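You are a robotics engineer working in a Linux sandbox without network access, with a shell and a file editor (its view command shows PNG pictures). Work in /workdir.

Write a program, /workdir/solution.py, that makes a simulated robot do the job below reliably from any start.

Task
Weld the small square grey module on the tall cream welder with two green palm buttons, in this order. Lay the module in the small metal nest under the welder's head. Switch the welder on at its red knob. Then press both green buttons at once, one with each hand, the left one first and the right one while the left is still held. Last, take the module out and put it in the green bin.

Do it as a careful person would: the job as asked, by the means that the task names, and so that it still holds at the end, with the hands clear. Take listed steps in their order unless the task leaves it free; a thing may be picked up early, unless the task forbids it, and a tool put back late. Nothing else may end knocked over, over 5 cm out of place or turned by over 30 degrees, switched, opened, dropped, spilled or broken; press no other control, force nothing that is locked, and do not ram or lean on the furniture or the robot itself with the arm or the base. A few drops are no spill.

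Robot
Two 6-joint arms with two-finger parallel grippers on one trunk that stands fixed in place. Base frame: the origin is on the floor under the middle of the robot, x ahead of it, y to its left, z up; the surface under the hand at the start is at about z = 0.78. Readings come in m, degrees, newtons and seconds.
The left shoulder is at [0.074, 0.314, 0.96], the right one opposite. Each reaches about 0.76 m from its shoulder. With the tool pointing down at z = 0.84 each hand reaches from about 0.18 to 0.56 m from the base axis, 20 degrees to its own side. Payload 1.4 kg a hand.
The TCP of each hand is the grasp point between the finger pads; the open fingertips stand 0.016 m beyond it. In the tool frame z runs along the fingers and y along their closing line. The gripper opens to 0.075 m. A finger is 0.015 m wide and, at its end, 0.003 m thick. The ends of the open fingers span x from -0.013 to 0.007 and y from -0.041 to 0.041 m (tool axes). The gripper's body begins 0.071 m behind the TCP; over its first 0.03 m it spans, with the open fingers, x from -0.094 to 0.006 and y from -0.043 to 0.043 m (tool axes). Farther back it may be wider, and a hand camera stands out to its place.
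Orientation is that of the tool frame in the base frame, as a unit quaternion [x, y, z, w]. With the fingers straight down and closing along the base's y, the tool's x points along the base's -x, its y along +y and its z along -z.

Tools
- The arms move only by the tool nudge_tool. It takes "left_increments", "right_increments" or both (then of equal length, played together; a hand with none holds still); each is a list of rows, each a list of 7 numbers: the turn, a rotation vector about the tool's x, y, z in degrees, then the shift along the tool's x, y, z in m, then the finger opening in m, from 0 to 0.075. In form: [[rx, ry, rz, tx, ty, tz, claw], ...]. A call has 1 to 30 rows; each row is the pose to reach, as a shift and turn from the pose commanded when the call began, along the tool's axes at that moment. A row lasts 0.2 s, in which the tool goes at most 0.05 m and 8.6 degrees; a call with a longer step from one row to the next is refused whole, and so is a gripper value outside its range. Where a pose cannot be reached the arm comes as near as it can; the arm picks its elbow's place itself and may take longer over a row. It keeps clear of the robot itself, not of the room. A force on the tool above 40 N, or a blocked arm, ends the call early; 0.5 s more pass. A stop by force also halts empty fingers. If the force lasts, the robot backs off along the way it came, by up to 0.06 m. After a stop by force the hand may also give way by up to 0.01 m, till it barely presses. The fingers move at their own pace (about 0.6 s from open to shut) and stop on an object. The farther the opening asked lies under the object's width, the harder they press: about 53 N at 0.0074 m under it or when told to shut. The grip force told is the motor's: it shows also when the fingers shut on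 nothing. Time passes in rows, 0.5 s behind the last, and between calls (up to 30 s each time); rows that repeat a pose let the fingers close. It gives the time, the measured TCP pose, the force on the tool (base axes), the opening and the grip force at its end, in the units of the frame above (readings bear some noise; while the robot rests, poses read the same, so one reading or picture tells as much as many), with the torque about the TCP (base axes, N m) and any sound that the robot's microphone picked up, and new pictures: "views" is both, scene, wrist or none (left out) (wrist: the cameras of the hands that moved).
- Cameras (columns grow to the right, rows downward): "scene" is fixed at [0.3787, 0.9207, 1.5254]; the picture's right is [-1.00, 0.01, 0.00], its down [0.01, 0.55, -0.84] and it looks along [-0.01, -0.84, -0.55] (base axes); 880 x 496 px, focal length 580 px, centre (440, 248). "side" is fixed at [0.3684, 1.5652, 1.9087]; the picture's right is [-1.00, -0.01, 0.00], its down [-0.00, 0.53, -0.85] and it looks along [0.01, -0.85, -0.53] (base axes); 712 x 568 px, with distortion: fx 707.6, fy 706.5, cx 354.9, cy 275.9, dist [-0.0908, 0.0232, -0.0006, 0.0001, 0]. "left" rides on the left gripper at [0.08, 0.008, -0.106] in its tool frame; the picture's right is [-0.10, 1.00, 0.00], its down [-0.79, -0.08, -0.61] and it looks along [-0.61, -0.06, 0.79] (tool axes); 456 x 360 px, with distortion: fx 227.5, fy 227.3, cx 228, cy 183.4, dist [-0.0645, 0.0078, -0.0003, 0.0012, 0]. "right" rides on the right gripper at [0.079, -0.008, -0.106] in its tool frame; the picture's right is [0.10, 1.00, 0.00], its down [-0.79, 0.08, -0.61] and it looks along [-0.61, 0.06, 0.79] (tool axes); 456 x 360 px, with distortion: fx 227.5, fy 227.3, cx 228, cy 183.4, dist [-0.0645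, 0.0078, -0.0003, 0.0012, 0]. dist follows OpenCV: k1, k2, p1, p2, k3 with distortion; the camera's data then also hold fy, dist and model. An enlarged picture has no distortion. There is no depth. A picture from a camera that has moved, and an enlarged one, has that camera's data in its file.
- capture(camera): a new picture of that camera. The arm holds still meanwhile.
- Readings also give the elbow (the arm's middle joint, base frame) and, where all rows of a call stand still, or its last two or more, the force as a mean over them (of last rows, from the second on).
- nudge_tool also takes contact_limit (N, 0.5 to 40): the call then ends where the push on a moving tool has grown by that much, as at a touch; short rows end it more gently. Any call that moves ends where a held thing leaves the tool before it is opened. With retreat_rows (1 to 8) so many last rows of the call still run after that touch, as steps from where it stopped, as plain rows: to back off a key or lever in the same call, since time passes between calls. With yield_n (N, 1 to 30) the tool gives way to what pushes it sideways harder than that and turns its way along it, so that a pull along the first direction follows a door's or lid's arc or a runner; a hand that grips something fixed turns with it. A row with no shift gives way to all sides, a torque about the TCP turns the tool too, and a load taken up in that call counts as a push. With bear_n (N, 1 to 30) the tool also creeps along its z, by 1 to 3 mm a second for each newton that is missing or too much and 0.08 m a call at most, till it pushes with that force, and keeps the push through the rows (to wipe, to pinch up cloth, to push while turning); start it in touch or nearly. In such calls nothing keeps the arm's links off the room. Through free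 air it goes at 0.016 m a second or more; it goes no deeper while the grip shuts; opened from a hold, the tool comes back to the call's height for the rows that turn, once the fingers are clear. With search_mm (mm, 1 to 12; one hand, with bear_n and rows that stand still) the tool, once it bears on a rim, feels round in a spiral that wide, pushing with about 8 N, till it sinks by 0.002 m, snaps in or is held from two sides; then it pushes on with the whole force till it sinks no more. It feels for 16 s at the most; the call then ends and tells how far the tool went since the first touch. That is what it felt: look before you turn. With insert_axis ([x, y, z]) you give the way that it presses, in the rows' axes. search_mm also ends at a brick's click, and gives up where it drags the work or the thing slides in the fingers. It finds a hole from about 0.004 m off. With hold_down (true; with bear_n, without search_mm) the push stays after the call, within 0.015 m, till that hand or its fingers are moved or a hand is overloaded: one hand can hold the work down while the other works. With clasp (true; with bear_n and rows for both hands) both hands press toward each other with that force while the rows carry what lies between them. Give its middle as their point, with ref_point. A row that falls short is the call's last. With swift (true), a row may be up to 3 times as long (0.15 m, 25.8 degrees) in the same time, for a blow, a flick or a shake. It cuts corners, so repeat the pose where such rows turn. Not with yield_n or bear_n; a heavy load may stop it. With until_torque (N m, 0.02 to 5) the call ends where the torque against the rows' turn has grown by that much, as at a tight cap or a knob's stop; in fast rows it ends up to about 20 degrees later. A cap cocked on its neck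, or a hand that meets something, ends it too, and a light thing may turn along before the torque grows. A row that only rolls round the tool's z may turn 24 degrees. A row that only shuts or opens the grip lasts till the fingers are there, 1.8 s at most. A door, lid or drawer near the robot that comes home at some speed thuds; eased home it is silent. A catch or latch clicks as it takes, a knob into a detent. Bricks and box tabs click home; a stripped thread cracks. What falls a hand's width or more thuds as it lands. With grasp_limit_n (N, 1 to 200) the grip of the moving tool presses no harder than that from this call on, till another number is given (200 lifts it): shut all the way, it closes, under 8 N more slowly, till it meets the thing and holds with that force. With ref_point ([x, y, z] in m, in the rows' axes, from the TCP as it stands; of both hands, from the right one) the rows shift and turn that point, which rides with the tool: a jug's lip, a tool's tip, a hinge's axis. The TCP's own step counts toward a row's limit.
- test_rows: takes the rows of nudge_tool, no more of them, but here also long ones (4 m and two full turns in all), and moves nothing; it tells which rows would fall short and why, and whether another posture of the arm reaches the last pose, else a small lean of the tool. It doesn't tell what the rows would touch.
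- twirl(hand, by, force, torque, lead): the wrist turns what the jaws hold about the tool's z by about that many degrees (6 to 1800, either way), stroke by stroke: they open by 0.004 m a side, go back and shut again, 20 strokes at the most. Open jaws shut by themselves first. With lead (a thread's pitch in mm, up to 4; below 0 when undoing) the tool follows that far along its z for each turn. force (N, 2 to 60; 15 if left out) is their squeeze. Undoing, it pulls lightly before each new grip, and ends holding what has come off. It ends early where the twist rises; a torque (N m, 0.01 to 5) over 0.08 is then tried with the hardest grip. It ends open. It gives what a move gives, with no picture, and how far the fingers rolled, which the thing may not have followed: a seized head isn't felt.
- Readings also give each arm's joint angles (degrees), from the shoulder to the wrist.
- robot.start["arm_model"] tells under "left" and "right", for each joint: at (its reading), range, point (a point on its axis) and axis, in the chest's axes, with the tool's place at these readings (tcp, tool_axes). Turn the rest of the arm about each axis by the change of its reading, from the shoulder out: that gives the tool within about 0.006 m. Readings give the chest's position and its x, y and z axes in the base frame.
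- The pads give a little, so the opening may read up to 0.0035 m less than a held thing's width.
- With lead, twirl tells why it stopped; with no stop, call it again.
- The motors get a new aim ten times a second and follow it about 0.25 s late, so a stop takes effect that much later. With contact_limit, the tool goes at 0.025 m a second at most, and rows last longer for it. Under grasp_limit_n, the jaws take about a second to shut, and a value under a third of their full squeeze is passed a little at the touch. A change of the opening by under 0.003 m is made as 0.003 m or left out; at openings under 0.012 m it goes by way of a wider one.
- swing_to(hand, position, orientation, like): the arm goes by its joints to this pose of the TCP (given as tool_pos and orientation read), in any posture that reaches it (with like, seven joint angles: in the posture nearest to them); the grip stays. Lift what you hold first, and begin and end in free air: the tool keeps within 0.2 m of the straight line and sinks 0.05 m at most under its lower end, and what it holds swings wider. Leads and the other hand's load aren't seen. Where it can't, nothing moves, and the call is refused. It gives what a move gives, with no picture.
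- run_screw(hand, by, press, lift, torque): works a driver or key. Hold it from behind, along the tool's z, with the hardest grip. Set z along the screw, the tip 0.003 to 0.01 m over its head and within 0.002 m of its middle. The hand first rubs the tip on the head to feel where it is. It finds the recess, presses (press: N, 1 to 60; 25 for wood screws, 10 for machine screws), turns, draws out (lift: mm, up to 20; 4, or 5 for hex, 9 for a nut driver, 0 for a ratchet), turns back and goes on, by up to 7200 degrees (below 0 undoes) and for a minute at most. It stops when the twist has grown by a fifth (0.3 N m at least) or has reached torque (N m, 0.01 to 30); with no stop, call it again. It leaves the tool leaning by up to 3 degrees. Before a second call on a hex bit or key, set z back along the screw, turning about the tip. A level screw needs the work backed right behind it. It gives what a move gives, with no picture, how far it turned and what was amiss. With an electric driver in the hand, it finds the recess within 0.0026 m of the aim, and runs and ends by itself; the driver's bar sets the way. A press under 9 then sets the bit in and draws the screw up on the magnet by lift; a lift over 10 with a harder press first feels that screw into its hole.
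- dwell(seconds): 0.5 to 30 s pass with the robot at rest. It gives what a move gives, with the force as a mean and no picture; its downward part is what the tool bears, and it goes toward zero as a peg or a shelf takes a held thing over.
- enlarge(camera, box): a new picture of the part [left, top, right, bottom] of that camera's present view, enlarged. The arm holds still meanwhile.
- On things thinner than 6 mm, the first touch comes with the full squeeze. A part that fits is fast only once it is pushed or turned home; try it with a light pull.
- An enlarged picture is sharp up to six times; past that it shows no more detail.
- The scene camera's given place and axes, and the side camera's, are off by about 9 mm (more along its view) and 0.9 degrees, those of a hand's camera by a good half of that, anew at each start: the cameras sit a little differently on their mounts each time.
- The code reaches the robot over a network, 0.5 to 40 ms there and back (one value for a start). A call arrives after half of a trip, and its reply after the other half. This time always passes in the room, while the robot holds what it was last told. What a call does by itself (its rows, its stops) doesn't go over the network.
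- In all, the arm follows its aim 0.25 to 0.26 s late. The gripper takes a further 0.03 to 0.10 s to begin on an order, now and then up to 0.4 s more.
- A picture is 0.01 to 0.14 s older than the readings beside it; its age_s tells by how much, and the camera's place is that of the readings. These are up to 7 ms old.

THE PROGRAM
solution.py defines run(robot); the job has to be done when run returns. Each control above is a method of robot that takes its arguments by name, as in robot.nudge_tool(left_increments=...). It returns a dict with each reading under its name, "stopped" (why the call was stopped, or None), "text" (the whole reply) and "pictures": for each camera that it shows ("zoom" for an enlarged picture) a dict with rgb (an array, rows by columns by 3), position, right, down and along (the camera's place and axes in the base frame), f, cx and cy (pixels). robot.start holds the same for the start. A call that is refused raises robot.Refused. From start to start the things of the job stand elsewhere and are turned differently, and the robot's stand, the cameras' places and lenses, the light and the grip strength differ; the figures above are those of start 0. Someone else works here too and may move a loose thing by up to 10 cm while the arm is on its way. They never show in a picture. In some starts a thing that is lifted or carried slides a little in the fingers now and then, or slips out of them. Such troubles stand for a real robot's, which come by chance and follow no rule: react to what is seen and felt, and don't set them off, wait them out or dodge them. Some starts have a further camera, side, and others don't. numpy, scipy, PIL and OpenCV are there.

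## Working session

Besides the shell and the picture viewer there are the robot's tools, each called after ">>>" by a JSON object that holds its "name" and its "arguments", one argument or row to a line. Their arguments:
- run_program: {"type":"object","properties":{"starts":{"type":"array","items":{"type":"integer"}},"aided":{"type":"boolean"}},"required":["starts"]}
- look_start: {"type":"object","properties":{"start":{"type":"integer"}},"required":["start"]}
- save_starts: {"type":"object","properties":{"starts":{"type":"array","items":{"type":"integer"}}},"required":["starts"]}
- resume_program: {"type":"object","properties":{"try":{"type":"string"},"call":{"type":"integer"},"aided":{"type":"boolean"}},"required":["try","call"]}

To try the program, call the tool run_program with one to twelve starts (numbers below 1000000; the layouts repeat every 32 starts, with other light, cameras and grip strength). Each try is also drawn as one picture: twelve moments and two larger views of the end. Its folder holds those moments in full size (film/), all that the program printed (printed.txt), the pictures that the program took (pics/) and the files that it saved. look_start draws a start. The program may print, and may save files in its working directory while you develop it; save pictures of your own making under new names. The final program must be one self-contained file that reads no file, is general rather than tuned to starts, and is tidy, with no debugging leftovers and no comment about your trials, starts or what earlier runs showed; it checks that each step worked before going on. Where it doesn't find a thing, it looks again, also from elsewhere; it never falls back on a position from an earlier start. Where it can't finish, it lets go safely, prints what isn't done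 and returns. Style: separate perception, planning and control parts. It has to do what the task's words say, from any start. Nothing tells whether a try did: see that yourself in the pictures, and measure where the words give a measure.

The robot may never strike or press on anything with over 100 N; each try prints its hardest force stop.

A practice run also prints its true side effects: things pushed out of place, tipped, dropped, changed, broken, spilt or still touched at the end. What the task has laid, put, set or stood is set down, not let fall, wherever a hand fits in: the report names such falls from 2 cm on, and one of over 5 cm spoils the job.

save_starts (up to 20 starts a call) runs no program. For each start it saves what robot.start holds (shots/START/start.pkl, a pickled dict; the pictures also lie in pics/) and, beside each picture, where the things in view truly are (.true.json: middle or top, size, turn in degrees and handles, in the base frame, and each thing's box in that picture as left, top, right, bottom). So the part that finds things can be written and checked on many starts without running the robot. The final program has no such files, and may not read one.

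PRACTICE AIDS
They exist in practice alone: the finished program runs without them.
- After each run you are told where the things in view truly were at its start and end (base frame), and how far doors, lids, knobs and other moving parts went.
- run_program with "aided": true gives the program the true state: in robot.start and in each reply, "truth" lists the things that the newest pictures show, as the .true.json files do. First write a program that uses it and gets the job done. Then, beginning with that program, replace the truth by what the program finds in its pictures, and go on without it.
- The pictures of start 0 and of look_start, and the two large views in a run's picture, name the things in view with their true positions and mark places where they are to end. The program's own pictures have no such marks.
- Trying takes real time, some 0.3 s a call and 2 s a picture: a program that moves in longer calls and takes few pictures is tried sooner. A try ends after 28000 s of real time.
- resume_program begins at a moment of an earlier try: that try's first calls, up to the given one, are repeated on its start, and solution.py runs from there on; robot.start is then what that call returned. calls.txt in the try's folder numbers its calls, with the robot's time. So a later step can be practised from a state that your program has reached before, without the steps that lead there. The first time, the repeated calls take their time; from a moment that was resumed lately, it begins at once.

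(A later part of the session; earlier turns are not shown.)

```bash
cd /workdir; cat src/i_job.py
```

```text
# ---------------------------------------------------------------- control: handling the module

GRIP_NEWTONS = 45.0
MOST_TRANSFERS = 12
NEST_AIM, NEST_PLAY = 0.004, 0.0075
CLOSE_BY, PUSH_DRIFT = 0.03, 0.003


def tie_to_welder(scene, hand):
    """Correct a hand's calibration by a close look at the welder; tells whether it showed."""
    return register(scene, hand, hand.look(apply(scene.welder, box((-0.07, 0.04), (-0.135, 0.135), (-0.01, 0.12)))))


def face_nest(scene, hand, pose):
    """Go to a pose before the nest, and tie the hand to the welder there or else from a little higher."""
    for rise in (0, 0.02, 0.04):
        go(scene, hand, shifted(pose, [-rise, 0, rise]))
        if tie_to_welder(scene, hand):
            return hand.move([pose], SLOW) if rise else None
    raise Trouble(f"the {hand.side} hand's camera didn't make out the welder")


def hover(scene, transfer):
    """Bring the open hand near the module for a last look; returns the module's frame as it shows then.

    The flattest grips bring the camera down to the table, so for them the module is seen from a steeper pose.
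    """
    hand, stance, flat = transfer.hand, scene.stance, tilt_of(transfer.grip) > max(FREE_TILTS) + 1
    make_room(scene, hand)
    if flat and scene.on_welder(transfer.source):
        face_nest(scene, hand, scene.approach(transfer.source, transfer.grip)[0])
        return transfer.source
    pose = scene.approach(transfer.source, FREE_GRIPS[-1] if flat else transfer.grip)[0]
    poses = [pose, shifted(pose, [-0.02, 0, 0.03]), *scene.viewpoints(hand, transfer.source[:3, 3], NEAR)[:1]]
    if not any(measure_module(scene, hand) for _ in visit(scene, hand, poses)):
        raise Mishap("the module isn't where it was")
    source = min(quarter_turns(scene.module, 180), key=lambda turn: gap_between(turn, transfer.source)[1])
    if scene.stance != stance or np.any(np.greater(gap_between(source, transfer.source), (0.012, 10))):
        raise Mishap("the module has been moved")
    if gap_between(hand.pose, pose)[0] > 0.05:
        go(scene, hand, scene.approach(source, transfer.grip)[0])
    elif flat:
        hand.move(scene.approach(source, transfer.grip)[:1], SLOW)
    if flat:
        tie_to_welder(scene, hand)
    return source


def take(scene, transfer):
    """Grip the module and lift it."""
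    hand, source = transfer.hand, hover(scene, transfer)
    *above, down = scene.approach(source, transfer.grip)
    hand.reach(above)
    if hand.feel(down) > 0.007:
        raise Trouble("the fingers met something on their way down")
    hand.set_opening(0.0, grasp_limit_n=GRIP_NEWTONS)
    if hand.width > HELD_WIDTHS[1]:
        hand.set_opening(WIDE_OPEN)
        hand.reach([shifted(hand.pose, [0, 0, 0.004])])
        hand.set_opening(0.0, grasp_limit_n=GRIP_NEWTONS)
    if not hand.holds():
        raise Trouble("the fingers didn't shut on the module")
    ahead, _, height = (inverse(source) @ hand.pose)[:3, 3]
    hand.carry(frame([ahead, 0, height], transfer.grip[:3, :3]))
    above = scene.approach(source, hand.grip)[:-1]
    draw_back(hand, above[-1:] if gap_between(source, transfer.target)[0] < CLOSE_BY / 2 else above)


def push(scene, transfer):
    """Put the shut fingertips down beside the module and shove it over the table."""
    hand, shift = transfer.hand, transfer.target[:3, 3] - transfer.source[:3, 3]
    hand.set_opening(0.0, grasp_limit_n=20)
    source = hover(scene, transfer)
    above, down = scene.approach(source, transfer.grip)
    hand.reach([above])
    if hand.feel(down) > 0.007:
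        raise Trouble("the fingers met something on their way down")
    gap = PUSH_GAP * normed(shift)
    scene.module = shifted(source, shift - hand.feel(shifted(down, shift + gap)) * normed(shift))
    hand.move([shifted(hand.pose, [0, 0, 0.036] - gap)], SLOW)
    hand.set_opening(WIDE_OPEN)


def draw_back(hand, above):
    hand.reach(above[-1:], 0.005)
    if len(above) > 1:
        hand.move(above[:1], SLOW)


def lower(hand, pose):
    """Lower the held module till it stands on something, which should be at pose; tells how far off the hand is.

    The soft arm slides away from its shoulder as it pushes down, so it aims a little short.
    """
    away = normed(pose[:2, 3] - hand.arm.points[0][:2])
    for depth in (0.006, 0.013, 0.025, 0.04):
        if hand.feel(shifted(pose, [*-PUSH_DRIFT * away, -depth])) > 0.0035:
            return hand.pose[:3, 3] - pose[:3, 3]
    raise Trouble("there is nothing under the module")


def release(scene, hand):
    hand.relax()
    scene.module, scene.fallen = scene.laid(hand.pose @ inverse(hand.grip)), False
    hand.set_opening(RELEASE_OPENING)
    hand.carry(None)


def set_down(scene, hand, spot, tolerance):
    """Stand the held module within tolerance of spot, let go and draw back."""
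    *above, down = scene.approach(spot, hand.grip)
    hand.reach(above[-1:], min(tolerance, 0.004))
    miss = lower(hand, down)
    for _ in range(2):
        if np.linalg.norm(miss[:2]) > tolerance + 0.001:
            hand.relax()
            hand.reach([shifted(down, [0, 0, miss[2] + 0.008])])
            miss = lower(hand, down)
    if miss[2] > 0.015:
        raise Trouble("something is in the way under the module")
    release(scene, hand)
    draw_back(hand, [shifted(pose, [*miss[:2], max(miss[2], 0)]) for pose in above])
    hand.set_opening(WIDE_OPEN)


def over_bin(scene, hand, spot):
    """Bring the held module over spot in the bin, or over a new one if the bin has been moved; returns the spot."""
    for _ in range(4):
        go(scene, hand, scene.approach(spot, hand.grip)[0])
        before = scene.bin
        find_bin_again(scene, hand)
        spot = plan_bin_spot(scene, hand, scene.bin @ inverse(before) @ spot)
        if spot is None:
            break
        if gap_between(hand.pose, scene.approach(spot, hand.grip)[0])[0] < 0.02:
            return spot
    raise Trouble("the bin is out of reach with this grip")


def put(scene, hand, spot):
    """Carry the held module to spot and leave it there."""
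    if scene.on_welder(spot) and gap_between(hand.pose, spot @ hand.grip)[0] < CLOSE_BY:
        return set_down(scene, hand, spot, 0.002)
    if scene.on_welder(spot):
        face_nest(scene, hand, scene.approach(spot, hand.grip)[0])
        return set_down(scene, hand, spot, 0.002)
    if scene.in_bin(spot):
        return set_down(scene, hand, over_bin(scene, hand, spot), 0.008)
    go(scene, hand, scene.approach(spot, hand.grip)[0])
    set_down(scene, hand, spot, 0.008)


def park(scene, hand):
    """Set the held module down at a free place on the table or, failing that, right where it is."""
    hand.relax()
    with contextlib.suppress(Trouble):
        here = scene.lowered(hand.pose @ inverse(hand.grip))
        *above, _ = scene.approach(here, hand.grip)
        if scene.on_welder(here) or hand.pose[2, 3] < above[-1][2, 3]:
            draw_back(hand, above)
    for spot in plan_parking(scene, hand)[:12:4]:
        with contextlib.suppress(Trouble):
            if hand.carrying():
                hand.relax()
                put(scene, hand, spot)
    with contextlib.suppress(Trouble):
        if hand.carrying():
            lower(hand, scene.lowered(hand.pose @ inverse(hand.grip)) @ hand.grip)
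            release(scene, hand)


def let_go(scene, hand):
    """After trouble: set the module down if it is still held, and raise the open hand."""
    if hand.carrying():
        park(scene, hand)
    if hand.grip is not None:
        scene.module = scene.laid(hand.pose @ inverse(hand.grip))
        scene.fallen = scene.ever_fallen = True
        hand.carry(None)
    hand.relax()
    hand.set_opening(WIDE_OPEN)
    hand.play([shifted(hand.aim, [0, 0, 0.012])])


def bring(scene, spots, grips, stances, arrived):
    """Take the module to one of spots(), in one of the stances, till arrived(tries) is seen to hold.

    A module that fell into place is taken up and set down again, if there is room for that.
    """
    for tries in range(MOST_TRANSFERS):
        if arrived(tries) and not scene.fallen:
            break
        transfer = plan_push(scene)
        if transfer is None:
            transfer = plan_transfer(scene, spots(), grips) if scene.stance in stances else plan_righting(scene)
        if transfer is None:
            break
        try:
            if transfer.pushes:
                push(scene, transfer)
            else:
                take(scene, transfer)
                put(scene, transfer.hand, transfer.target)
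            scene.stance, scene.failures = transfer.end_stance, Counter()
            inspect_module(scene, transfer.hand)
        except Trouble as trouble:
            print(f"Trying again: {trouble}.")
            scene.failures[transfer.kind()] += trouble.blame
            let_go(scene, transfer.hand)
            search_anew(scene)
            inspect_module(scene)
    if not arrived(MOST_TRANSFERS):
        raise Trouble("the module couldn't be brought there")


def load_nest(scene):
    search(scene)
    inspect_module(scene)
    bring(scene, lambda: [scene.welder], NEST_GRIPS, (FACE_UP,),
          lambda tries: scene.in_nest(scene.module, min(NEST_AIM + 0.0005 * max(tries - 2, 0), NEST_PLAY)))


def unload_nest(scene):
    inspect_bin(scene)
    inspect_module(scene)
    bring(scene, lambda: bin_spots(scene), FREE_GRIPS, (FACE_UP, FACE_DOWN), lambda _: scene.in_bin(scene.module))


# ---------------------------------------------------------------- control: working the welder

BAR_WIDTHS = (0.005, 0.02)
PUSHES = (2, 2, 2, 2.5, 2.5, 3, 3, 4, 4, 4)


def is_on(scene, hand, pose):
    """Look at the welder's front from before the knob, which pose grips, and note whether the welder is on."""
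    for back in (0, 0, 0.03, 0.06):
        go(scene, hand, pose @ frame((0, 0, -KNOB_HOVER - back)))
        before = hand.pose
        sight = hand.look(apply(scene.welder, KNOB + box((0, 0.025), (-0.04, 0.04), (-0.04, 0.11))))
        if register(scene, hand, sight, search=7) and gap_between(before, hand.pose)[0] < 0.012:
            scene.knob = KNOB_ON if display_lit(sight, scene.welder) else 0.0
            return scene.knob == KNOB_ON
    raise Trouble("the knob wasn't made out")


def turn_knob(hand, pose, start, end):
    """Take the knob's bar at pose with the fingers rolled by start, roll them to end, let go and draw back."""
    hand.reach([pose @ frame((0, 0, -0.025))])
    there = hand.feel(pose) < 0.007
    straight = hand.aim
    if there:
        hand.roll(start)
        hand.set_opening(0.0, grasp_limit_n=GRIP_NEWTONS)
        if BAR_WIDTHS[0] < hand.width < BAR_WIDTHS[1]:
            hand.roll(end - start)
        hand.set_opening(KNOB_OPENING)
    back = frame((0, 0, -KNOB_HOVER))
    hand.play(in_steps([hand.aim, hand.aim @ back], *SLOW) + [straight @ back])


def switch_on(scene):
    hand, pose = plan_turn(scene)
    turns = [(0, KNOB_ON + 3), (0, KNOB_ON + 7), (60, KNOB_ON + 7)]
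    make_room(scene, hand)
    hand.set_opening(KNOB_OPENING)
    while not is_on(scene, hand, pose):
        if not turns:
            raise Trouble("the welder's display stays dark")
        turn_knob(hand, pose, *turns.pop(0))
    rest(scene, [hand])
    hand.set_opening(WIDE_OPEN)


def poise(scene, hand):
    """Bring a hand's shut fingertips close over its button; returns the pose in which they will touch it."""
    pose = plan_press(scene, hand)
    if pose is None:
        raise Trouble(f"the {hand.side} button is out of reach")
    go(scene, hand, shifted(pose, [0, 0, BUTTON_HOVER]) @ frame((0, 0, -0.03)))
    register(scene, hand, hand.look(apply(scene.welder, BUTTONS[hand.side] + box(*[(-0.03, 0.03)] * 2, (-0.02, 0)))))
    hand.set_opening(0.0, grasp_limit_n=20)
    hand.reach([shifted(pose, [0, 0, 0.012])], 0.004)
    return pose


def hold_button(hand, pose):
    """Push harder till the button clicks, then one step more, which keeps it down; tells all that was heard."""
    hand.feel(pose)
    heard = hand.heard
    for pushed, newtons in enumerate(PUSHES):
        clicked = pushed and "click" in heard
        stopped = hand.push_down(pose, newtons)
        heard += hand.heard
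        if clicked or stopped or hand.pose[2, 3] < pose[2, 3] - 0.016:
            break
    return heard


def press_buttons(scene):
    """Hold the left button and press the right one; the thud of the welder's head tells that it has welded."""
    left, right = scene.hands["left"], scene.hands["right"]
    for _ in range(3):
        poses = {hand: poise(scene, hand) for hand in (left, right)}
        above = {hand: shifted(hand.aim, [0, 0, 0.02]) for hand in poses}
        held = "click" in hold_button(left, poses[left])
        welded = held and "thud" in hold_button(right, poses[right]) + right.wait(1.5)
        for hand in (right, left):
            hand.play(in_steps([hand.aim, above[hand]], *SLOW))
            hand.move([hand.pose @ frame((0, 0, -0.05))])
            hand.set_opening(WIDE_OPEN)
        if welded:
            return
        switch_on(scene)
    raise Trouble("the welder's head wasn't heard to come down")


# ---------------------------------------------------------------- the job

STEPS = (("lay the module in the nest", load_nest), ("switch the welder on", switch_on),
         ("press both green buttons", press_buttons), ("put the module in the green bin", unload_nest))


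def recover(scene):
    """Empty both hands, draw them back and take stock of the workplace anew."""
    for hand in scene.hands.values():
        let_go(scene, hand)
        rest(scene, [hand])
    for hand in scene.hands.values():
        face_welder(scene, hand)
    search_anew(scene)


def carry_out(scene, step):
    for _ in range(2):
        try:
            return step(scene)
        except (Trouble, scene.hands["left"].robot.Refused) as trouble:
            print(f"Beginning the step again: {trouble}.")
            recover(scene)
    return step(scene)


def run(robot):
    hands = {side: Hand(robot, side) for side in ("left", "right")}
    steps, scene = list(STEPS), None
    try:
        scene = find_welder(robot, hands)
        while steps:
            carry_out(scene, steps[0][1])
            print(f"Done: {steps.pop(0)[0]}.")
    except (Trouble, robot.Refused) as trouble:
        print(f"Stopped: {trouble}. Not done: {'; '.join(name for name, _ in steps)}.")
    for hand in hands.values() if scene is not None else ():
        try:
            if steps:
                let_go(scene, hand)
            rest(scene, [hand])
        except (Trouble, robot.Refused) as trouble:
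            print(f"The {hand.side} hand wasn't drawn back: {trouble}.")
```

```bash
cd /workdir; cat src/g_hand.py; cat t69.py; cat debug.py | head -120
```

```text
# ---------------------------------------------------------------- control: one hand

JOINT_LAG = np.radians([0.2, 0.56, 0.4, 0.32, 0.25, 0.25])
JOINT_AT_GOAL = np.radians(0.1)
JOINT_HASTE = 1.3
JOINT_STIFFNESS = np.array([80.0, 80.0, 80.0, 10.0, 10.0, 10.0])
ROW_METRES, ROW_DEGREES, MOST_ROWS = 0.045, 8.0, 30
LOAD_SAG, FEEL_STAGE, FEEL_LAG = 0.004, 0.028, 0.018
HELD_WIDTHS = (0.046, 0.055)
FAST, SLOW, CREEP = (0.03, 6.0), (0.01, 3.0), (0.003, 1.0)


class Trouble(Exception):
    """A step that didn't work out; the text says how, and blame how much that tells against its plan."""
    blame = 1.0


class Mishap(Trouble):
    """A trouble that comes by chance."""
    blame = 0.2


class Hand:
    """One arm with its gripper and camera. All poses given and returned are true ones, not readings."""

    def __init__(self, robot, side):
        self.robot, self.side = robot, side
        self.outward = 1 if side == "left" else -1
        start = robot.start
        chest = frame(start["chest position"], np.transpose(start["chest axes"]))
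        self.arm = Kinematics(start["arm_model"][side], chest)
        self.calibration = Calibration()
        self.note(start)
        self.aim, self.opening = self.read, WIDE_OPEN
        self.mount = inverse(self.read) @ View(start["pictures"][side]).pose
        self.grip = None

    def note(self, reply):
        self.read = frame(reply[f"{self.side}_tool_pos"],
                          Rotation.from_quat(reply[f"{self.side}_orientation"]).as_matrix())
        self.width = reply[f"{self.side}_grip_width"]
        self.heard = " ".join(line for line in reply.get("text", "").splitlines() if line.startswith("heard:"))

    @property
    def pose(self):
        return self.calibration.true(self.read)

    def holds(self):
        return HELD_WIDTHS[0] < self.width < HELD_WIDTHS[1]

    def carrying(self):
        return self.grip is not None and self.holds()

    def wait(self, seconds):
        """Let time pass; tells what was heard."""
        self.note(self.robot.dwell(seconds=seconds))
        return self.heard

    def look(self, points=None):
        """A picture from the hand's camera, with the given points enlarged if there are any."""
        self.wait(0.5)
        views, camera = [View(self.robot.capture(camera=self.side)["pictures"][self.side])], self.pose @ self.mount
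        if points is not None:
            pixels = views[0].project(apply(inverse(camera), points))
            corners = np.clip([pixels.min(axis=0) - 10, pixels.max(axis=0) + 10], 0, views[0].size - 1).astype(int)
            if np.all(corners[1] - corners[0] > 20):
                reply = self.robot.enlarge(camera=self.side, box=corners.ravel().tolist())
                views.append(View(reply["pictures"]["zoom"]))
        sight = Sight(views, camera, blockers_of(gripper_solids(self.width), inverse(self.mount), 0.0015))
        if self.grip is None:
            return sight
        return sight.without([module_solid(FACE_UP)], self.pose @ inverse(self.grip), 0.005)

    def led(self, reads, leads):
        """The commands that run ahead of these readings by these joint angles."""
        ahead = (self.arm.forward(self.arm.solve(reads)[0])[2] @ np.array(leads)[..., None])[..., 0]
        return [frame(read[:3, 3] + step[:3], rot(step[3:]) @ read[:3, :3]) for read, step in zip(reads, ahead)]

    def aims_for(self, poses):
        """Commands that lead each joint by as much as its friction holds it back, and where each last turned round."""
        reads = [self.calibration.read(pose) for pose in poses]
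        aim, passed, *path = self.arm.solve([self.aim, self.read, *reads])[0]
        leads, turned = [np.clip(aim - passed, -3 * JOINT_LAG, 3 * JOINT_LAG)], passed
        for angles in path:
            moves = np.abs(angles - passed) > JOINT_AT_GOAL
            leads.append(np.where(moves, np.sign(angles - passed) * JOINT_LAG, leads[-1]))
            turned = np.where(leads[-1] * leads[-2] < 0, passed, turned)
            passed = np.where(moves, angles, passed)
        return self.led(reads, leads[1:]), leads[-1], turned

    def anchor(self, lead, turned):
        """Commands count from the last one, so after a free move take that to lie nearer to where friction puts it."""
        (aim, now), miss = self.arm.solve([self.aim, self.read])
        if miss.max() < 0.001:
            dragged = np.sign(lead) * (now - turned) > JOINT_AT_GOAL
            likely = np.where(dragged, lead, np.clip(aim - now, -JOINT_LAG, JOINT_LAG))
            self.aim = self.led([self.read], [(likely + aim - now) / 2])[0]

    def rows(self, aims):
        steps = [untwist(inverse(self.aim) @ aim) for aim in aims]
        return [[*np.degrees(step[3:]).tolist(), *step[:3].tolist(), self.opening] for step in steps]

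    def follow(self, reply, aims):
        """Keep track of the command; a stop sets it to the measured pose."""
        self.note(reply)
        self.aim = self.read if reply["stopped"] else aims[-1]

    def play(self, aims, **options):
        """Send the aims; returns why the robot stopped early, or None."""
        aims = in_steps([self.aim, *aims], ROW_METRES, ROW_DEGREES)
        for first in range(0, len(aims), MOST_ROWS):
            batch = aims[first:first + MOST_ROWS]
            reply = self.robot.nudge_tool(**{f"{self.side}_increments": self.rows(batch)}, **options)
            self.follow(reply, batch)
            if self.grip is not None and self.opening == 0 and not self.holds():
                raise Mishap("the module slipped out of the fingers")
            if reply["stopped"]:
                return reply["stopped"]
        return None

    def paced(self, corners, pace):
        """The poses after the first on straight lines through corners, so close that no joint has to hurry."""
        path = [corners[0], *in_steps(corners, *pace)]
        turns = np.abs(np.diff(self.arm.solve([self.calibration.read(pose) for pose in path])[0], axis=0))
        splits = np.degrees(turns.max(axis=1)) / (JOINT_HASTE * pace[1])
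        return [pose for piece in zip(path, path[1:], splits) for pose in between(*piece)]

    def stretched(self):
        """Whether the arm is so straight that it swings on after a move and comes to rest well off its aim."""
        return self.arm.solve([self.read])[0][0, ELBOW] < EASY_ELBOW

    def settle(self):
        for _ in range(3 if self.stretched() else 0):
            before = self.read
            self.wait(0.5)
            if gap_between(before, self.read)[0] < 0.001:
                return

    def move(self, corners, pace=FAST):
        """Go through free air along straight lines, easing into the end."""
        path = [self.pose, *self.paced([self.pose, *corners], pace)]
        aims, lead, turned = self.aims_for(path[1:-1] + self.paced(path[-2:], SLOW))
        stopped = self.play(aims)
        self.settle()
        if stopped or gap_between(self.pose, corners[-1])[0] > (0.03 if pace == FAST or self.stretched() else 0.016):
            raise Trouble(f"the {self.side} hand was held up on its way")
        self.anchor(lead, turned)

    def reach(self, corners, metres=0.002):
        """Move slowly, then correct the command till the readings say that the hand is at the last corner."""
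        self.move(corners, SLOW)
        for _ in range(4):
            if np.any(np.greater(gap_between(self.pose, corners[-1]), (metres, 1.2))):
                self.correct(corners[-1])
        if gap_between(self.pose, corners[-1])[0] > metres + 0.006:
            raise Trouble(f"the {self.side} hand was held up on its way")

    def correct(self, pose):
        """Move the command by what the hand misses, and take up most of the play of joints that have to turn round."""
        read = self.calibration.read(pose)
        aim, now, goal = self.arm.solve([self.aim, self.read, read])[0]
        way = np.sign(goal - now) * (np.abs(goal - now) > JOINT_AT_GOAL)
        kick = way * np.clip(0.5 * JOINT_LAG - way * (aim - now), 0, 1.5 * JOINT_LAG)
        self.play(in_steps([self.aim, *self.led([read @ inverse(self.read) @ self.aim], [kick])], 0.005, 1.5))
        self.settle()

    def feel(self, pose):
        """Creep towards pose, in stages so short that the soft arm can't push hard; tells how far short it stays."""
        way = normed(pose[:3, 3] - self.pose[:3, 3])
        for stage in in_steps([self.pose, pose], FEEL_STAGE, 10):
            stopped = self.play(self.aims_for(in_steps([self.pose, stage], *CREEP))[0])
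            if stopped or (stage[:3, 3] - self.pose[:3, 3]) @ way > FEEL_LAG:
                break
        return (pose[:3, 3] - self.pose[:3, 3]) @ way

    def relax(self):
        """Stop pushing on what the hand touches."""
        aim, now = self.arm.solve([self.aim, self.read])[0]
        self.play(self.led([self.read], [np.clip(aim - now, -0.3 * JOINT_LAG, 0.3 * JOINT_LAG)]))

    def roll(self, degrees):
        """Turn the wrist about the fingers' axis, and on by as much as the readings say that it fell short."""
        start, left = self.read, degrees
        for _ in range(3):
            if abs(left) >= 3:
                self.play(in_steps([self.aim, self.aim @ upright((0, 0, 0), left)], ROW_METRES, 5.0))
                left = degrees - yaw_of(inverse(start) @ self.read)

    def push_down(self, pose, newtons):
        """Push that much harder on what lies at pose, leading each joint by its give so that the tip doesn't slide."""
        lifts = self.arm.forward(self.arm.solve([self.read])[0])[2][0, 2]
        aim = self.led([self.aim], [-newtons * lifts / JOINT_STIFFNESS])[0]
        aside = pose[:2, 3] - self.pose[:2, 3]
        return self.play(in_steps([self.aim, shifted(aim, [*0.5 * aside, 0])], *CREEP))

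    def set_opening(self, opening, **options):
        self.opening = float(opening)
        self.play([self.aim] * 3, **options)

    def carry(self, grip):
        """Note that the module is now held with this grip, or with None that it isn't; its weight lowers the arm."""
        sag = LOAD_SAG * ((grip is not None) - (self.grip is not None))
        self.aim, self.grip = shifted(self.aim, [0, 0, -sag]), grip
from t3 import *
from multiprocessing import Pool
def work(a):
    s,y,x=a
    sc=scene_of(s); out=[]; t0=time.time()
    for yaw in (-7,0,10,22):
        sc.module=sc.welder@upright((x,y,-NEST_HEIGHT),yaw)
        st=least_taking_costs(sc,[np.zeros(3)])[0]
        t=plan_push(sc)
        if t is None: out.append(f'{st:4.1f} no push '+' '*22); continue
        ap=[t.source@t.grip,t.target@t.grip]; d=(t.target-t.source)[:2,3]*1e3
        out.append(f'{st:4.1f} {t.hand.side[0]}{tilt_of(t.grip):2.0f} ({d[0]:4.0f},{d[1]:4.0f}) c{t.cost:.1f} d{1e3*sc.room(t.hand,ap,0.,None,True)[0].min():2.0f} e{np.degrees(t.hand.arm.solve(ap)[0][:,ELBOW].min()):3.0f}')
    return f'{sc.welder[0,3]:.2f},{sc.welder[1,3]:5.2f} x{x:5.2f} y{y:.3f} '+' | '.join(out)+f' {(time.time()-t0)/3:.1f}s'
if __name__=='__main__':
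    for l in Pool(2).map(work,[(s,y,x) for s in (12,16) for y in (.187,) for x in (-.07,-.04,-.01,.02,.04,.06)],1): print(l)


# ======== development only
import os, sys, time, pickle
np.set_printoptions(precision=1, suppress=True, linewidth=200)
class DBG: n=0; truth={}; scene=None; t=0.0; calls=0; save=True; fits=[]
_U=np.array([1e3,1e3,1e3,57.3,57.3,57.3])
def _log(*a): 
    with open('log.txt','a') as f: print(f'[{DBG.calls:3d} {DBG.t:5.0f}]',*a,file=f)
def _draw(parts,sight,pose,name):
    ims=[]
    for v in sight.views:
        im=v.rgb[...,::-1].copy(); s=560/im.shape[1] if im.shape[1]/im.shape[0]>560/440 else 440/im.shape[0]
        im=cv2.resize(im,None,fx=s,fy=s,interpolation=cv2.INTER_CUBIC)
        o=outline_of(parts,v,sight.in_camera(pose),sight.blockers)
        for p in v.project(apply(sight.in_camera(pose),o.points)):
            cv2.circle(im,tuple(int(q) for q in np.round(((p+0.5)*s-0.5)*16)),14,(255,0,255),-1,cv2.LINE_AA,4)
        im=im[::-1,::-1]; ims.append(np.pad(im,((0,441-im.shape[0]),(0,0),(0,0))))
    cv2.imwrite(f'f{DBG.n:03d}_{name}.jpg',np.hstack(ims)); DBG.n+=1
def _keep(name,parts,sight,guess,extra):
    DBG.fits.append(dict(n=DBG.n,name=name,views=[{**v.__dict__,'_maps':{}} for v in sight.views],camera=sight.camera.copy(),blockers=sight.blockers,guess=guess,truth=dict(DBG.truth),
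        scene=None if DBG.scene is None else {k:getattr(DBG.scene,k) for k in ('welder','bin','module','edge','knob')},**extra))
_fit_near=fit_near
def fit_near(parts,sight,guess,sigmas,pivot=np.eye(4),search=0.0,play=0.0):
    fit=_fit_near(parts,sight,guess,sigmas,pivot,search,play); who=sys._getframe(1).f_code.co_name
    if who not in ('<listcomp>','<genexpr>','fit_lying'):
        _log(f'f{DBG.n} {who} sup {fit.support:.2f} n {fit.count}',untwist(inverse(guess)@fit.pose)*_U)
        _keep(who,parts,sight,guess,dict(sigmas=sigmas,pivot=pivot,search=search,fit=fit.pose)); _draw(parts,sight,fit.pose,who)
    return fit
_fit_lying=fit_lying
def fit_lying(parts,sight,guesses,*a,**k):
    guesses=list(guesses); fit=_fit_lying(parts,sight,guesses,*a,**k); who=sys._getframe(1).f_code.co_name
    name={'fit_module':'switch module','fit_face_up':'switch module','fit_overturned':'switch module','fit_bin':'parts bin'}.get(who); L=DBG.scene.local(fit.pose); txt=''
    if name in DBG.truth:
        T=DBG.truth[name]; N=np.array(DBG.nest); tr=np.r_[T['centre'][:2],T['foot_top_z'][0]]-N
        txt=f"err {(L[:3,3]-tr)*1e3} {wrap(yaw_of(L)-T['yaw'],90):.1f} true {tr*1e3} {wrap(T['yaw'],90):.1f} tilt {T['tilt']}"
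    _log(f'f{DBG.n} {who} sup {fit.support:.2f} n {fit.count} at {L[:3,3]*1e3} {wrap(yaw_of(L),90):.1f} tilt {np.degrees(np.arccos(min(1,L[2,2]))):.1f}',txt)
    _keep(who,parts,sight,guesses[0],dict(fit=fit.pose)); _draw(parts,sight,fit.pose,who)
    return fit
_si=Scene.__init__
def _init(self,*a): _si(self,*a); DBG.scene=self
Scene.__init__=_init
_pt=plan_transfer
def plan_transfer(scene,*a):
    t=_pt(scene,*a)
    if t is not None:
        L=scene.local(t.target); _log(f'PLAN {t.hand.side} tilt {np.degrees(np.arccos(-t.grip[2,2])):.0f} yaw {yaw_of(t.source):.0f} -> {L[:3,3]*1e3} {yaw_of(L):.0f} cost {t.cost:.1f} edge {scene.edge}',
          'room',1e3*scene.room(t.hand,scene.approach(t.source,t.grip),.075,None,True)[0].min().round(4),1e3*scene.room(t.hand,scene.approach(t.target,t.grip),RELEASE_OPENING,t.grip,True)[0].min().round(4))
    cv2.imwrite(f'clutter{DBG.n:03d}.png',255*scene.clutter[::-1,::-1].astype(np.uint8))
    return t
_feel=Hand.feel
def _f(self,pose,*a,**k):
    r=_feel(self,pose,*a,**k); _log('feel',self.side,f'short {r*1e3:.1f}','miss',(self.pose[:3,3]-pose[:3,3])*1e3,'rot',untwist(inverse(pose)@self.pose)[3:]*57.3,_where(self)); return r
def _where(h):
    if not DBG.truth: return ''
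    h.robot.capture(camera=h.side); T=DBG.truth['switch module']
    return f"TRUE {(np.r_[T['centre'][:2],T['foot_top_z'][0]]-DBG.nest)*1e3} yaw {wrap(T['yaw'],90):.0f} tilt {T['tilt']}"
Hand.feel=_f
_so=Hand.set_opening
def _s(self,o,**k):
    r=_so(self,o,**k); _log('opening',self.side,o,'->',self.width); return r
Hand.set_opening=_s
class _Robot:
    def __init__(s,r): s._r=r; s._note(r.start); DBG.robot=s
    def _note(s,rep):
        DBG.t=rep.get('t',DBG.t); T=rep.get('truth')
        if 'left_wrist_force' in rep: DBG.last=rep
        if T:
            DBG.truth.update({t['name']:t for t in T} if isinstance(T,list) else T)
            if 'ultrasonic welder nest' in DBG.truth: DBG.nest=DBG.truth['ultrasonic welder nest']['top']
    def __getattr__(s,k):
        a=getattr(s._r,k)
        if k in('Refused','start'): return a
        def call(**kw):
            rep=a(**kw); DBG.calls+=1; s._note(rep)
            if rep.get('stopped'): _log('STOPPED',rep['stopped'])
            for line in rep.get('text','').split('\n'):
                if any(w in line.lower() for w in('sound','heard','click','thud','reach','short')): _log('TEXT',line[:300])
            return rep
        return call
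_run=run
_print=print
def print(*a,**k):
    if 'file' not in k: _log('PRINT',*a)
    _print(*a,**k)
def run(robot):
    try: _run(_Robot(robot))
    finally:
        pickle.dump((DBG.moves,DBG.plays,DBG.arms),open('moves.pkl','wb'))
        if DBG.save: pickle.dump(DBG.fits,open('fits.pkl','wb'))
        _log('END cpu',time.process_time())
_move=Hand.move
DBG.moves=[]
def _p(self,corners,*a,**k):
    r0=self.read; _move(self,corners,*a,**k); miss=(self.pose[:3,3]-corners[-1][:3,3])*1e3
    who=sys._getframe(1).f_code.co_name; who+='<'+sys._getframe(2).f_code.co_name
    DBG.moves.append(dict(who=who,miss=miss,rot=gap_between(self.pose,corners[-1])[1],held=self.grip is not None))
    if VERBOSE: _log('  ',who,self.side,'read+',(self.read[:3,3]-r0[:3,3])*1e3,'miss',miss)
Hand.move=_p
VERBOSE=True

_pd=Hand.push_down
def _pdn(self,pose,n):
    r=_pd(self,pose,n); DBG.robot.capture(camera='scene')
    _log('push',self.side,(self.pose[:3,3]-pose[:3,3])*1e3,DBG.last[self.side+'_wrist_force'],{k[18:]:round(v['now'],4) for k,v in DBG.truth.items() if k.startswith('ultra') and 'now' in v and 'power' not in k}); return r
Hand.push_down=_pdn

DBG.plays=[]
_fo=Hand.follow
def _fol(self,reply,aims):
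    before=self.aim; r0=self.read; _fo(self,reply,aims)
    real=getattr(self,'real',before); self.real=real@inverse(before)@self.aim
    who=[sys._getframe(k).f_code.co_name for k in range(2,7)]
    DBG.plays.append(dict(side=self.side,who=who,aims=[real@inverse(before)@a for a in aims],real=self.real,r0=r0,read=self.read,held=self.grip is not None,stopped=bool(reply['stopped']),force=reply[self.side+'_wrist_force'],t=reply['t'],joints=reply[self.side+'_joint angles']))
    DBG.arms={**getattr(DBG,'arms',{}),self.side:self.arm.__dict__}
Hand.follow=_fol

_co=Hand.correct
def _cor(self,pose):
    r0=self.read; _co(self,pose); _log('   correct',self.side,'read+',(self.read[:3,3]-r0[:3,3])*1e3,'miss',(self.pose[:3,3]-pose[:3,3])*1e3,f'{gap_between(self.pose,pose)[1]:.1f}')
```

```bash
cd /workdir; cat src/h_look.py; cat src/b_model.py
```

```text
# ---------------------------------------------------------------- control: going to look

NEAR, FAR = 0.11, 0.22
LOOKOUTS = ((-0.07, 0.2), (-0.17, 0.03), (-0.07, 0.42), (-0.02, -0.36), (-0.13, -0.15))


def go(scene, hand, goal):
    """Take a hand to goal by a free way."""
    corners = scene.route(hand, goal)
    if corners is None:
        raise Trouble(f"the {hand.side} hand has no free way")
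    hand.move(corners)


def rest(scene, hands):
    """Draw hands back from the work."""
    for hand in hands:
        goal = tool_frame([0.3, 0.4 * hand.outward, TABLE_Z + 0.22], 0, 15)
        if gap_between(hand.pose, goal)[0] > 0.04:
            go(scene, hand, goal)


def make_room(scene, hand):
    rest(scene, [other for other in scene.hands.values() if other is not hand])


def visit(scene, hand, poses):
    """Go in turn to each of the poses that the hand has a free way to."""
    for pose in poses:
        make_room(scene, hand)
        corners = scene.route(hand, pose)
        if corners is not None:
            hand.move(corners)
            yield pose


def calibrate_camera(scene, hand):
    """Find how the camera sits on the hand from where it sees the fingers against the table."""
    places = ((0.3, 0), (0.36, 25), (0.22, -10))
    poses = [scene.welder @ tool_frame([-0.22, hand.outward * y, 0.13], hand.outward * yaw, 10) for y, yaw in places]
    for _ in visit(scene, hand, poses):
        sight = hand.look(apply(hand.pose, box((-0.03, 0.015), (-0.06, 0.06), (0.0, 0.016))))
        fit = fit_near(finger_parts(hand.width), Sight(sight.views, sight.camera), hand.pose,
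                       np.repeat([0.006, 0.008], 3), pivot=hand.mount, search=5)
        if fit.support > GOOD_FIT:
            hand.mount = inverse(fit.pose) @ sight.camera
            return
    print(f"The {hand.side} fingers weren't made out; going by the camera's given place.")


def fit_welder(scene, hand, sight, search):
    """The welder's fit or None. The calibration is trusted unless the fit is much better without it."""
    if scene.module is not None and hand.grip is None:
        sight = sight.without([module_solid(scene.stance)], scene.module, 0.006)
    parts = welder_parts(scene.knob, from_low=scene.local(sight.camera)[2, 3] < 0.08)
    doubt, pivot = hand.calibration.doubt(hand.pose), scene.local(hand.pose)
    fit = fit_near(parts, sight, scene.welder, doubt, pivot, search)
    if fit.support < 0.62:
        loose = fit_near(parts, sight, scene.welder, 3 * doubt, pivot, max(search, 6))
        if loose.count >= 55 and loose.support > max(0.65, fit.support + 0.15):
            return loose
    return fit if fit.support > GOOD_FIT and fit.merit() > 12 else None


def register(scene, hand, sight, search=2.5):
    """Correct a hand's calibration, and the sight, by where the welder shows; tells whether it did show."""
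    fit = fit_welder(scene, hand, sight, search)
    if fit is not None:
        hand.calibration.add(hand.read, scene.welder @ inverse(fit.pose) @ hand.pose)
        sight.camera = hand.pose @ hand.mount
    return fit is not None


def face_welder(scene, hand):
    """Bring a hand before the welder and tie its readings to it; the first hand also settles where the welder is."""
    places = ((-0.2, 0.1, 0.2, -20, 38), (-0.23, 0.0, 0.17, 0, 42), (-0.24, 0.2, 0.22, -35, 35))
    poses = [scene.welder @ tool_frame([x, hand.outward * y, z], hand.outward * yaw, tilt)
             for x, y, z, yaw, tilt in places]
    for _ in visit(scene, hand, poses):
        sight = hand.look()
        fit = fit_welder(scene, hand, sight, 12)
        if fit is None:
            continue
        if not any(other.calibration.samples for other in scene.hands.values()):
            turn = yaw_of(fit.pose) if abs(yaw_of(fit.pose)) > 10 else 0.0
            scene.welder = upright([*fit.pose[:2, 3], TABLE_Z + NEST_HEIGHT], turn)
        hand.calibration.add(hand.read, scene.welder @ inverse(fit.pose) @ hand.pose)
        register(scene, hand, hand.look(apply(scene.welder, box((-0.07, 0.04), (-0.135, 0.135), (-0.01, 0.01)))))
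        return True
    return False


def find_welder(robot, hands):
    """The scene round the welder, with both hands tied to it."""
    for hand in hands.values():
        hand.move([shifted(hand.pose, [-0.03, 0, 0.08])])
    pictures = robot.start["pictures"]
    fixed = [name for name in pictures if name not in hands]
    for attempt in range(3):
        sights = [Sight([View(pictures[name])], View(pictures[name]).pose) for name in fixed]
        sights += [hand.look() for hand in hands.values() if attempt]
        doubts = [1.5] * len(fixed) + [6.0] * len(hands)
        for welder in spot_welder(sights, doubts)[max(0, attempt - 1):][:1]:
            scene = Scene(hands, welder)
            for hand in hands.values():
                hand.calibration = Calibration()
            for hand in hands.values():
                calibrate_camera(scene, hand)
                if not face_welder(scene, hand):
                    break
            else:
                return scene
            rest(scene, hands.values())
        pictures = {name: robot.capture(camera=name)["pictures"][name] for name in fixed}
    raise Trouble("the welder wasn't found")


def fit_module(scene, sight, guesses, turns, search=0.0):
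    """The module's pose near one of the guesses, trying it turned by each of turns; None if it doesn't show there.

    Once it has fallen it may lie on any side, and its stance is noted too.
    """
    sight = sight.without(scene.solids(), np.eye(4), -0.002)
    starts = [[guess @ upright((0, 0, 0), turn) for turn in turns] for guess in guesses]
    for fit_stances in (fit_face_up, fit_overturned)[:1 + scene.ever_fallen]:
        fits = [pair for poses in starts for pair in fit_stances(sight, poses, search)]
        for fit, stance in sorted(fits, key=lambda pair: -pair[0].merit()):
            if scene.could_lie(fit.pose, stance):
                scene.stance = stance
                return fit.pose
    return None


def survey(scene, hand):
    """Look at the table from where the hand is, and note what shows of its edge, bin, module and clutter.

    Returns the places where the bin may be, if it is still unknown and didn't show well enough.
    """
    sight = hand.look()
    register(scene, hand, sight)
    table = sight.without([box(*sides) for sides in welder_boxes()], scene.welder, 0.004)
    glimpses = spot_bin(table, scene.welder) if scene.bin is None else []
    for place in glimpses:
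        if scene.bin is None:
            scene.bin = fit_bin(table, upright(place, 0), np.arange(0, 180, 7.5))
    if scene.module is None:
        spots = [upright(place, 0) for height in (0, BASE_HEIGHT, NEST_HEIGHT)
                 for place in spot_module(sight, scene.welder, height, scene.ever_fallen)]
        guesses = [scene.laid(spot) for spot in spots if gap_between(spot, scene.laid(spot))[0] < 0.006]
        found = fit_module(scene, sight, guesses, range(0, 180, 30))
        scene.module = None if found is None else scene.laid(found)
    if scene.bin is not None:
        table = table.without([slab(*BIN_HALF, 0.01, (0, BIN_TOP))], scene.bin, 0.012)
    if scene.module is not None:
        table = table.without([module_solid(scene.stance)], scene.module, 0.012)
    scene.note_table(*map_table(table, scene.welder))
    return glimpses if scene.bin is None else []


def survey_at(scene, place, attempt):
    """Survey a place with the nearer hand, from another side at each attempt."""
    hand = scene.nearer_hand(place)
    for _ in visit(scene, hand, scene.viewpoints(hand, place, FAR)[attempt:attempt + 1]):
        return survey(scene, hand)
    return []


def search(scene, first=()):
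    """Look round till the module, the bin and the table's edge are known, beginning at the places first."""
    places = [*first, *(apply(scene.welder, [x, y, -NEST_HEIGHT]) for x, y in LOOKOUTS)]
    for attempt, place in itertools.product(range(3), places):
        for glimpse in survey_at(scene, place, attempt)[:1]:
            survey_at(scene, glimpse, attempt)
        missing = [name for name in ("module", "bin", "edge") if getattr(scene, name) is None]
        if not missing:
            return
    raise Trouble(f"the {' and the '.join(missing)} couldn't be found")


def measure_module(scene, hand):
    """Note exactly where the module lies, as seen from where the hand is; tells whether it showed."""
    sight = hand.look(apply(scene.module, box((-0.045, 0.045), (-0.045, 0.045), module_box(scene.stance)[2])))
    tied = register(scene, hand, sight)
    found = fit_module(scene, sight, [scene.module], (0, 90), search=3)
    if found is None:
        return False
    scene.module = scene.laid(found)
    if not (tied and scene.on_welder(found)):
        hand.calibration.add(hand.read, shifted(hand.pose, scene.module[:3, 3] - found[:3, 3]))
    return True


def find_bin_again(scene, hand):
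    """Note where the bin stands now, as seen from where the hand is or else from farther back."""
    for back in (0, 0.05, 0.05):
        if back:
            go(scene, hand, shifted(hand.pose, [-back, 0, back]))
        found = fit_bin(hand.look(), scene.bin, np.arange(-15, 16, 7.5) if not back else np.arange(0, 180, 7.5))
        if found is not None:
            scene.bin = found
            return
    raise Trouble("the bin isn't where it was")


def inspect_bin(scene):
    """Improve on where the bin is taken to be, by a look with the nearer hand."""
    hand = scene.nearer_hand(scene.bin[:3, 3])
    for _ in visit(scene, hand, scene.viewpoints(hand, scene.bin[:3, 3], FAR)[:1]):
        found = fit_bin(hand.look(), scene.bin, np.arange(-15, 16, 7.5))
        scene.bin = scene.bin if found is None else found


def search_anew(scene):
    """Forget where the loose things are and find them again, beginning where they were."""
    places = [pose[:3, 3] for pose in (scene.module, scene.bin) if pose is not None]
    scene.module = scene.bin = None
    search(scene, places)


def inspect_module(scene, hand=None):
    """Check from close by that the module is where it should be, and search for it if it isn't."""
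    for _ in range(2):
        hand = hand or scene.nearer_hand(scene.module[:3, 3])
        for _ in visit(scene, hand, scene.viewpoints(hand, scene.module[:3, 3], NEAR)[:2]):
            if measure_module(scene, hand):
                return
        search_anew(scene)
        hand = None


# ---------------------------------------------------------------- shapes of the things and of the hand
# The welder's frame has its origin in the middle of the nest's top, with x away from the robot.
# The module's and the bin's frames are upright and lie in the middle of the ground that they stand on.
# The module's stance is the angle by which it is tipped about y: on edge, its label looks along x.

TABLE_Z = 0.78
NEST_HEIGHT = 0.045
BASE_HEIGHT = 0.03
BASE_BOX = ((-0.083, 0.168), (-0.145, 0.145), (-NEST_HEIGHT, BASE_HEIGHT - NEST_HEIGHT))
NEST_BOX = ((-0.041, 0.041), (-0.041, 0.041), (BASE_HEIGHT - NEST_HEIGHT, 0))
BUTTONS = {"left": np.array([-0.05, 0.115, 0.009]), "right": np.array([-0.05, -0.115, 0.009])}
KNOB = np.array([-0.066, 0.0, 0.245])
KNOB_ON = 90.0
LAMP, DISPLAY = np.array([-0.042, 0.0, 0.3413]), np.array([-0.0422, 0.0, 0.3902])
MODULE_HALF, MODULE_TOP = 0.026, 0.0185
FACE_UP, ON_EDGE, FACE_DOWN = 0, 90, 180
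TOPPLING_ANGLE = 69
BIN_HALF, BIN_MOUTH, BIN_FLOOR = (0.1042, 0.08), (0.097, 0.0721), (0.0896, 0.0645)
BIN_TOP, BIN_FLOOR_Z = 0.06, 0.004
CLUTTER_TOP = 0.022
WIDE_OPEN = 0.075
FINGERTIP = np.array([0.005, 0.0, 0.016])
HAND_BOXES = [((-0.13, 0.01), (-0.07, 0.07), (-0.28, 0.02)), ((0, 0.11), (-0.025, 0.025), (-0.14, -0.095))]

GREEN = (-0.5, 1.0, -0.5)
PALE = (0.5, -1.0, 0.5)
RED = (1.0, -0.6, -0.4)
GLOW = (2.0, -1.0, 0.0)
DARK = (-0.3, -0.4, -0.3)
BRIGHT = (0.3, 0.4, 0.3)
GREY = (0.8, -1.0, 0.2)
DEEP_GREEN = (0.0, 0.9, -0.9)


class Part:
    """A convex piece of a thing, and how its edge shows: the colour mix that is higher inside it.

    A part with no colour only hides others. only picks the outline points to use and most limits their number;
    facing keeps the side of a level outline that is near to the camera (1) or far from it (-1).
    An unsigned edge may step either way, and a part that doesn't hide is only an outline.
    """

    def __init__(self, corners, colour=None, signed=True, only=None, most=90, facing=0, hides=True):
        self.corners, self.colour, self.signed = corners, colour, signed
        self.only, self.most, self.facing = only, most, facing
        solid = np.linalg.matrix_rank(corners - corners[0], tol=1e-6) == 3
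        self.planes = planes_of(corners) if solid and hides else None


def knob_parts(angle):
    turn = frame((0, 0, KNOB[2]), rot([np.radians(angle), 0, 0]))
    disc = lathe((0, 0, 0), [(0.0177, -0.0427), (0.0177, -0.0411)], axis=0)
    bar = box((KNOB[0], -0.0427), (-0.0058, 0.0058), (-0.0185, 0.0185))
    return [Part(apply(turn, disc), RED, only=lambda spots: np.abs(apply(inverse(turn), spots)[:, 1]) > 0.008),
            Part(apply(turn, bar))]


def welder_parts(knob_angle, from_low):
    """The nest's shiny sides mirror the base, and seen from low down a button's rim is lost against its stem."""
    dome = [(0.0193, -0.0068), (0.0193, 0.0011), (0.016, 0.0052), (0.0073, 0.0088), (0.001, 0.0091)]
    wide, narrow = (-0.0412, 0.0412), (-0.0385, 0.0385)
    bevel = np.vstack([box(wide, narrow, (-0.0027,)), box(narrow, wide, (-0.0027,)), box(narrow, narrow, (0,))])
    plate = np.vstack([bevel, bevel * [1, 1, 0] - [0, 0, 0.015]])
    rim = (lambda spots: spots[:, 2] > -0.0065) if from_low else None
    return [*(Part(lathe(top * [1, 1, 0], dome, sides=16), GREEN, only=rim) for top in BUTTONS.values()),
            *(Part(box((-0.0135, 0.0197), (side * 0.0336, side * 0.0394), (0, 0.0023)), DARK) for side in (1, -1)),
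            Part(box((0.0337, 0.0394), (-0.0196, 0.0196), (0, 0.0023)), DARK),
            Part(plate, BRIGHT, signed=False, only=lambda spots: spots[:, 2] > -0.014, most=150),
            Part(bevel, BRIGHT, signed=False, most=150, facing=1, hides=False),
            Part(lathe((0, 0, 0), [(0.0239, 0.0742), (0.0115, 0.1026)]), BRIGHT, signed=False),
            Part(lathe((0, 0, 0), [(0.0236, 0.1119), (0.0236, 0.1274)]), DARK),
            Part(lathe((0, 0, 0), [(0.02, 0.1274), (0.02, 0.19)]), BRIGHT, signed=False,
                 only=lambda spots: np.abs(spots[:, 2] - 0.155) < 0.02),
            Part(lathe(LAMP, [(0.0052, 0), (0.0042, -0.0022)], axis=0, sides=12), GREEN),
            Part(DISPLAY + box((0, 0.003), (-0.03, 0.03), (-0.0143, 0.0143)), DARK),
            Part(box((-0.038, 0.165), (-0.037, 0.037), (0.185, 0.44))),
            Part(box(BASE_BOX[0], BASE_BOX[1], (-NEST_HEIGHT, -0.0155))),
            *knob_parts(knob_angle)]


def tipped(angle):
    """The module's own frame when it is tipped about y so far, placed so that it comes to rest over the origin."""
    flat, turn = box(*[(-MODULE_HALF, MODULE_HALF)] * 2, (0, MODULE_TOP)), rot([0, np.radians(angle), 0])
    corners = flat @ turn.T
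    lowest = np.argmin(corners[:, 2])
    shift = flat[lowest, 0] - corners[lowest, 0] if abs(angle) < TOPPLING_ANGLE else -corners[:, 0].mean()
    return frame([shift, 0, -corners[lowest, 2]], turn)


@functools.cache
def module_parts(angle):
    """Body, top and label of the module, tipped by angle."""
    body, top = (apply(tipped(angle), slab(MODULE_HALF, MODULE_HALF, 0.0034, zs))
                 for zs in ((0, MODULE_TOP), (MODULE_TOP,)))
    label = apply(tipped(angle), slab(0.0122, 0.0092, 0.0015, (MODULE_TOP + 0.002,)))
    return [Part(body, BRIGHT, signed=False, most=160), Part(top, BRIGHT, signed=False, most=120), Part(label, BRIGHT)]


@functools.cache
def bin_parts():
    """The walls show greener than the table, the rim and the floor."""
    body = Part(np.vstack([slab(0.099, 0.076, 0.012, (BIN_TOP - 0.004,)), slab(0.087, 0.067, 0.008, (0,))]), GREEN,
                only=lambda spots: spots[:, 2] < 0.045, most=160, hides=False)
    posts = [np.array([[*BIN_MOUTH, BIN_TOP - 0.001], [*np.add(BIN_FLOOR, 0.002), 0]]) * [x, y, 1]
             for x, y in ((1, 1), (1, -1), (-1, -1), (-1, 1))]
    walls = [np.vstack([posts[index - 1], post]) for index, post in enumerate(posts)]
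    return [body, *(Part(np.vstack([wall, wall * [1.005, 1.005, 1]])) for wall in walls),
            Part(slab(*BIN_HALF, 0.014, (BIN_TOP,)), PALE, most=160, facing=1),
            Part(slab(*BIN_MOUTH, 0.01, (BIN_TOP,)), GREEN, most=160, facing=-1),
            Part(slab(*BIN_FLOOR, 0.006, (BIN_FLOOR_Z,)), PALE, most=160, facing=-1)]


def finger_parts(width):
    parts = []
    for side in (1, -1):
        def finger(*rings):
            return np.array([[x, side * (width / 2 + y), z] for ring in rings for x, y, z in ring])

        tip = [(0.0057, 0, 0.016), (0.0057, 0.0028, 0.016), (-0.006, 0, 0.0153), (-0.006, 0.0028, 0.0153)]
        kink = [(0.006, 0, -0.0106), (0.006, 0.0073, -0.0106), (-0.026, 0, -0.0106), (-0.026, 0.005, -0.0106)]
        root = [(0.0055, 0.002, -0.058), (0.0055, 0.0275, -0.058), (-0.0542, 0.0034, -0.036), (-0.0542, 0.008, -0.036)]

        def clear_of_body(spots):
            outer = (np.abs(spots[:, 1]) > width / 2 + 0.008) & (spots[:, 2] > -0.05) & (spots[:, 0] > 0)
            return (spots[:, 2] < -0.012) & ((spots[:, 2] > -0.033) | outer)

        parts += [Part(finger(tip, kink), DARK, only=lambda spots: spots[:, 2] > -0.004),
                  Part(finger(kink, root), DARK, only=clear_of_body)]
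    return parts


def gripper_solids(width):
    """The fingers and the gripper's body as convex solids in the tool's frame."""
    section = ((0.006, 0.016, 0.003), (-0.007, 0.016, 0.003), (0.006, -0.062, 0.03), (-0.094, -0.06, 0.02))
    fingers = [np.array([[x, side * (width / 2 + y), z] for x, z, thick in section for y in (0, thick)])
               for side in (1, -1)]
    return [*fingers, box((-0.094, 0.008), (-0.045, 0.045), (-0.11, -0.064))]


def camera_solids():
    """The hand's camera and its stalk as convex solids in the tool's frame."""
    housing = box((-0.013, 0.013), (-0.021, 0.021), (-0.013, 0.013))
    return [box((-0.015, 0.08), (-0.012, 0.012), (-0.123, -0.108)),
            apply(frame((0.089, 0, -0.118), rot([0, -0.66, 0])), housing)]


def module_box(stance):
    """The room that the module takes up, as (xs, ys, zs)."""
    half, top = (MODULE_TOP / 2, 2 * MODULE_HALF) if stance == ON_EDGE else (MODULE_HALF, MODULE_TOP)
    return (-half, half), (-MODULE_HALF, MODULE_HALF), (0, top)


def module_solid(stance):
    return box(*module_box(stance))


def welder_boxes():
    """The room that the welder takes up."""
    feet = [((x - 0.013, x + 0.013), (side * 0.145, side * 0.173), (-NEST_HEIGHT, 0.002 - NEST_HEIGHT))
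            for x in (-0.02, 0.115) for side in (1, -1)]
    buttons = [((x - 0.018, x + 0.018), (y - 0.018, y + 0.018), (-0.015, z)) for x, y, z in BUTTONS.values()]
    return [BASE_BOX, NEST_BOX, *feet, *buttons,
            ((0.05, 0.168), (-0.03, 0.03), (-0.015, 0.185)),
            *(((-x, x), (-y, y), (0.074, 0.185)) for x, y in ((0.0235, 0.008), (0.017, 0.017), (0.008, 0.0235))),
            ((-0.029, 0.0), (-0.006, 0.006), (0.112, 0.128)),
            ((-0.041, 0.168), (-0.04, 0.04), (0.185, 0.6)),
            ((-0.02, 0.06), (-0.06, 0.0), (0.2, 0.3)),
            ((KNOB[0], -0.041), (-0.017, 0.017), (KNOB[2] - 0.017, KNOB[2] + 0.017))]


def bin_boxes():
    """The bin's floor, and its flaring walls in three bands."""
    (long, wide), boxes = BIN_HALF, []
    for band in range(3):
        inner = BIN_FLOOR + np.subtract(BIN_MOUTH, BIN_FLOOR) * (band + 0.5) / 3
        zs = (band * BIN_TOP / 3, (band + 1) * BIN_TOP / 3)
        for side in (1, -1):
            boxes += [((side * inner[0], side * long), (-wide, wide), zs),
                      ((-long, long), (side * inner[1], side * wide), zs)]
    return [((-long, long), (-wide, wide), (0, BIN_FLOOR_Z)), *boxes]
```

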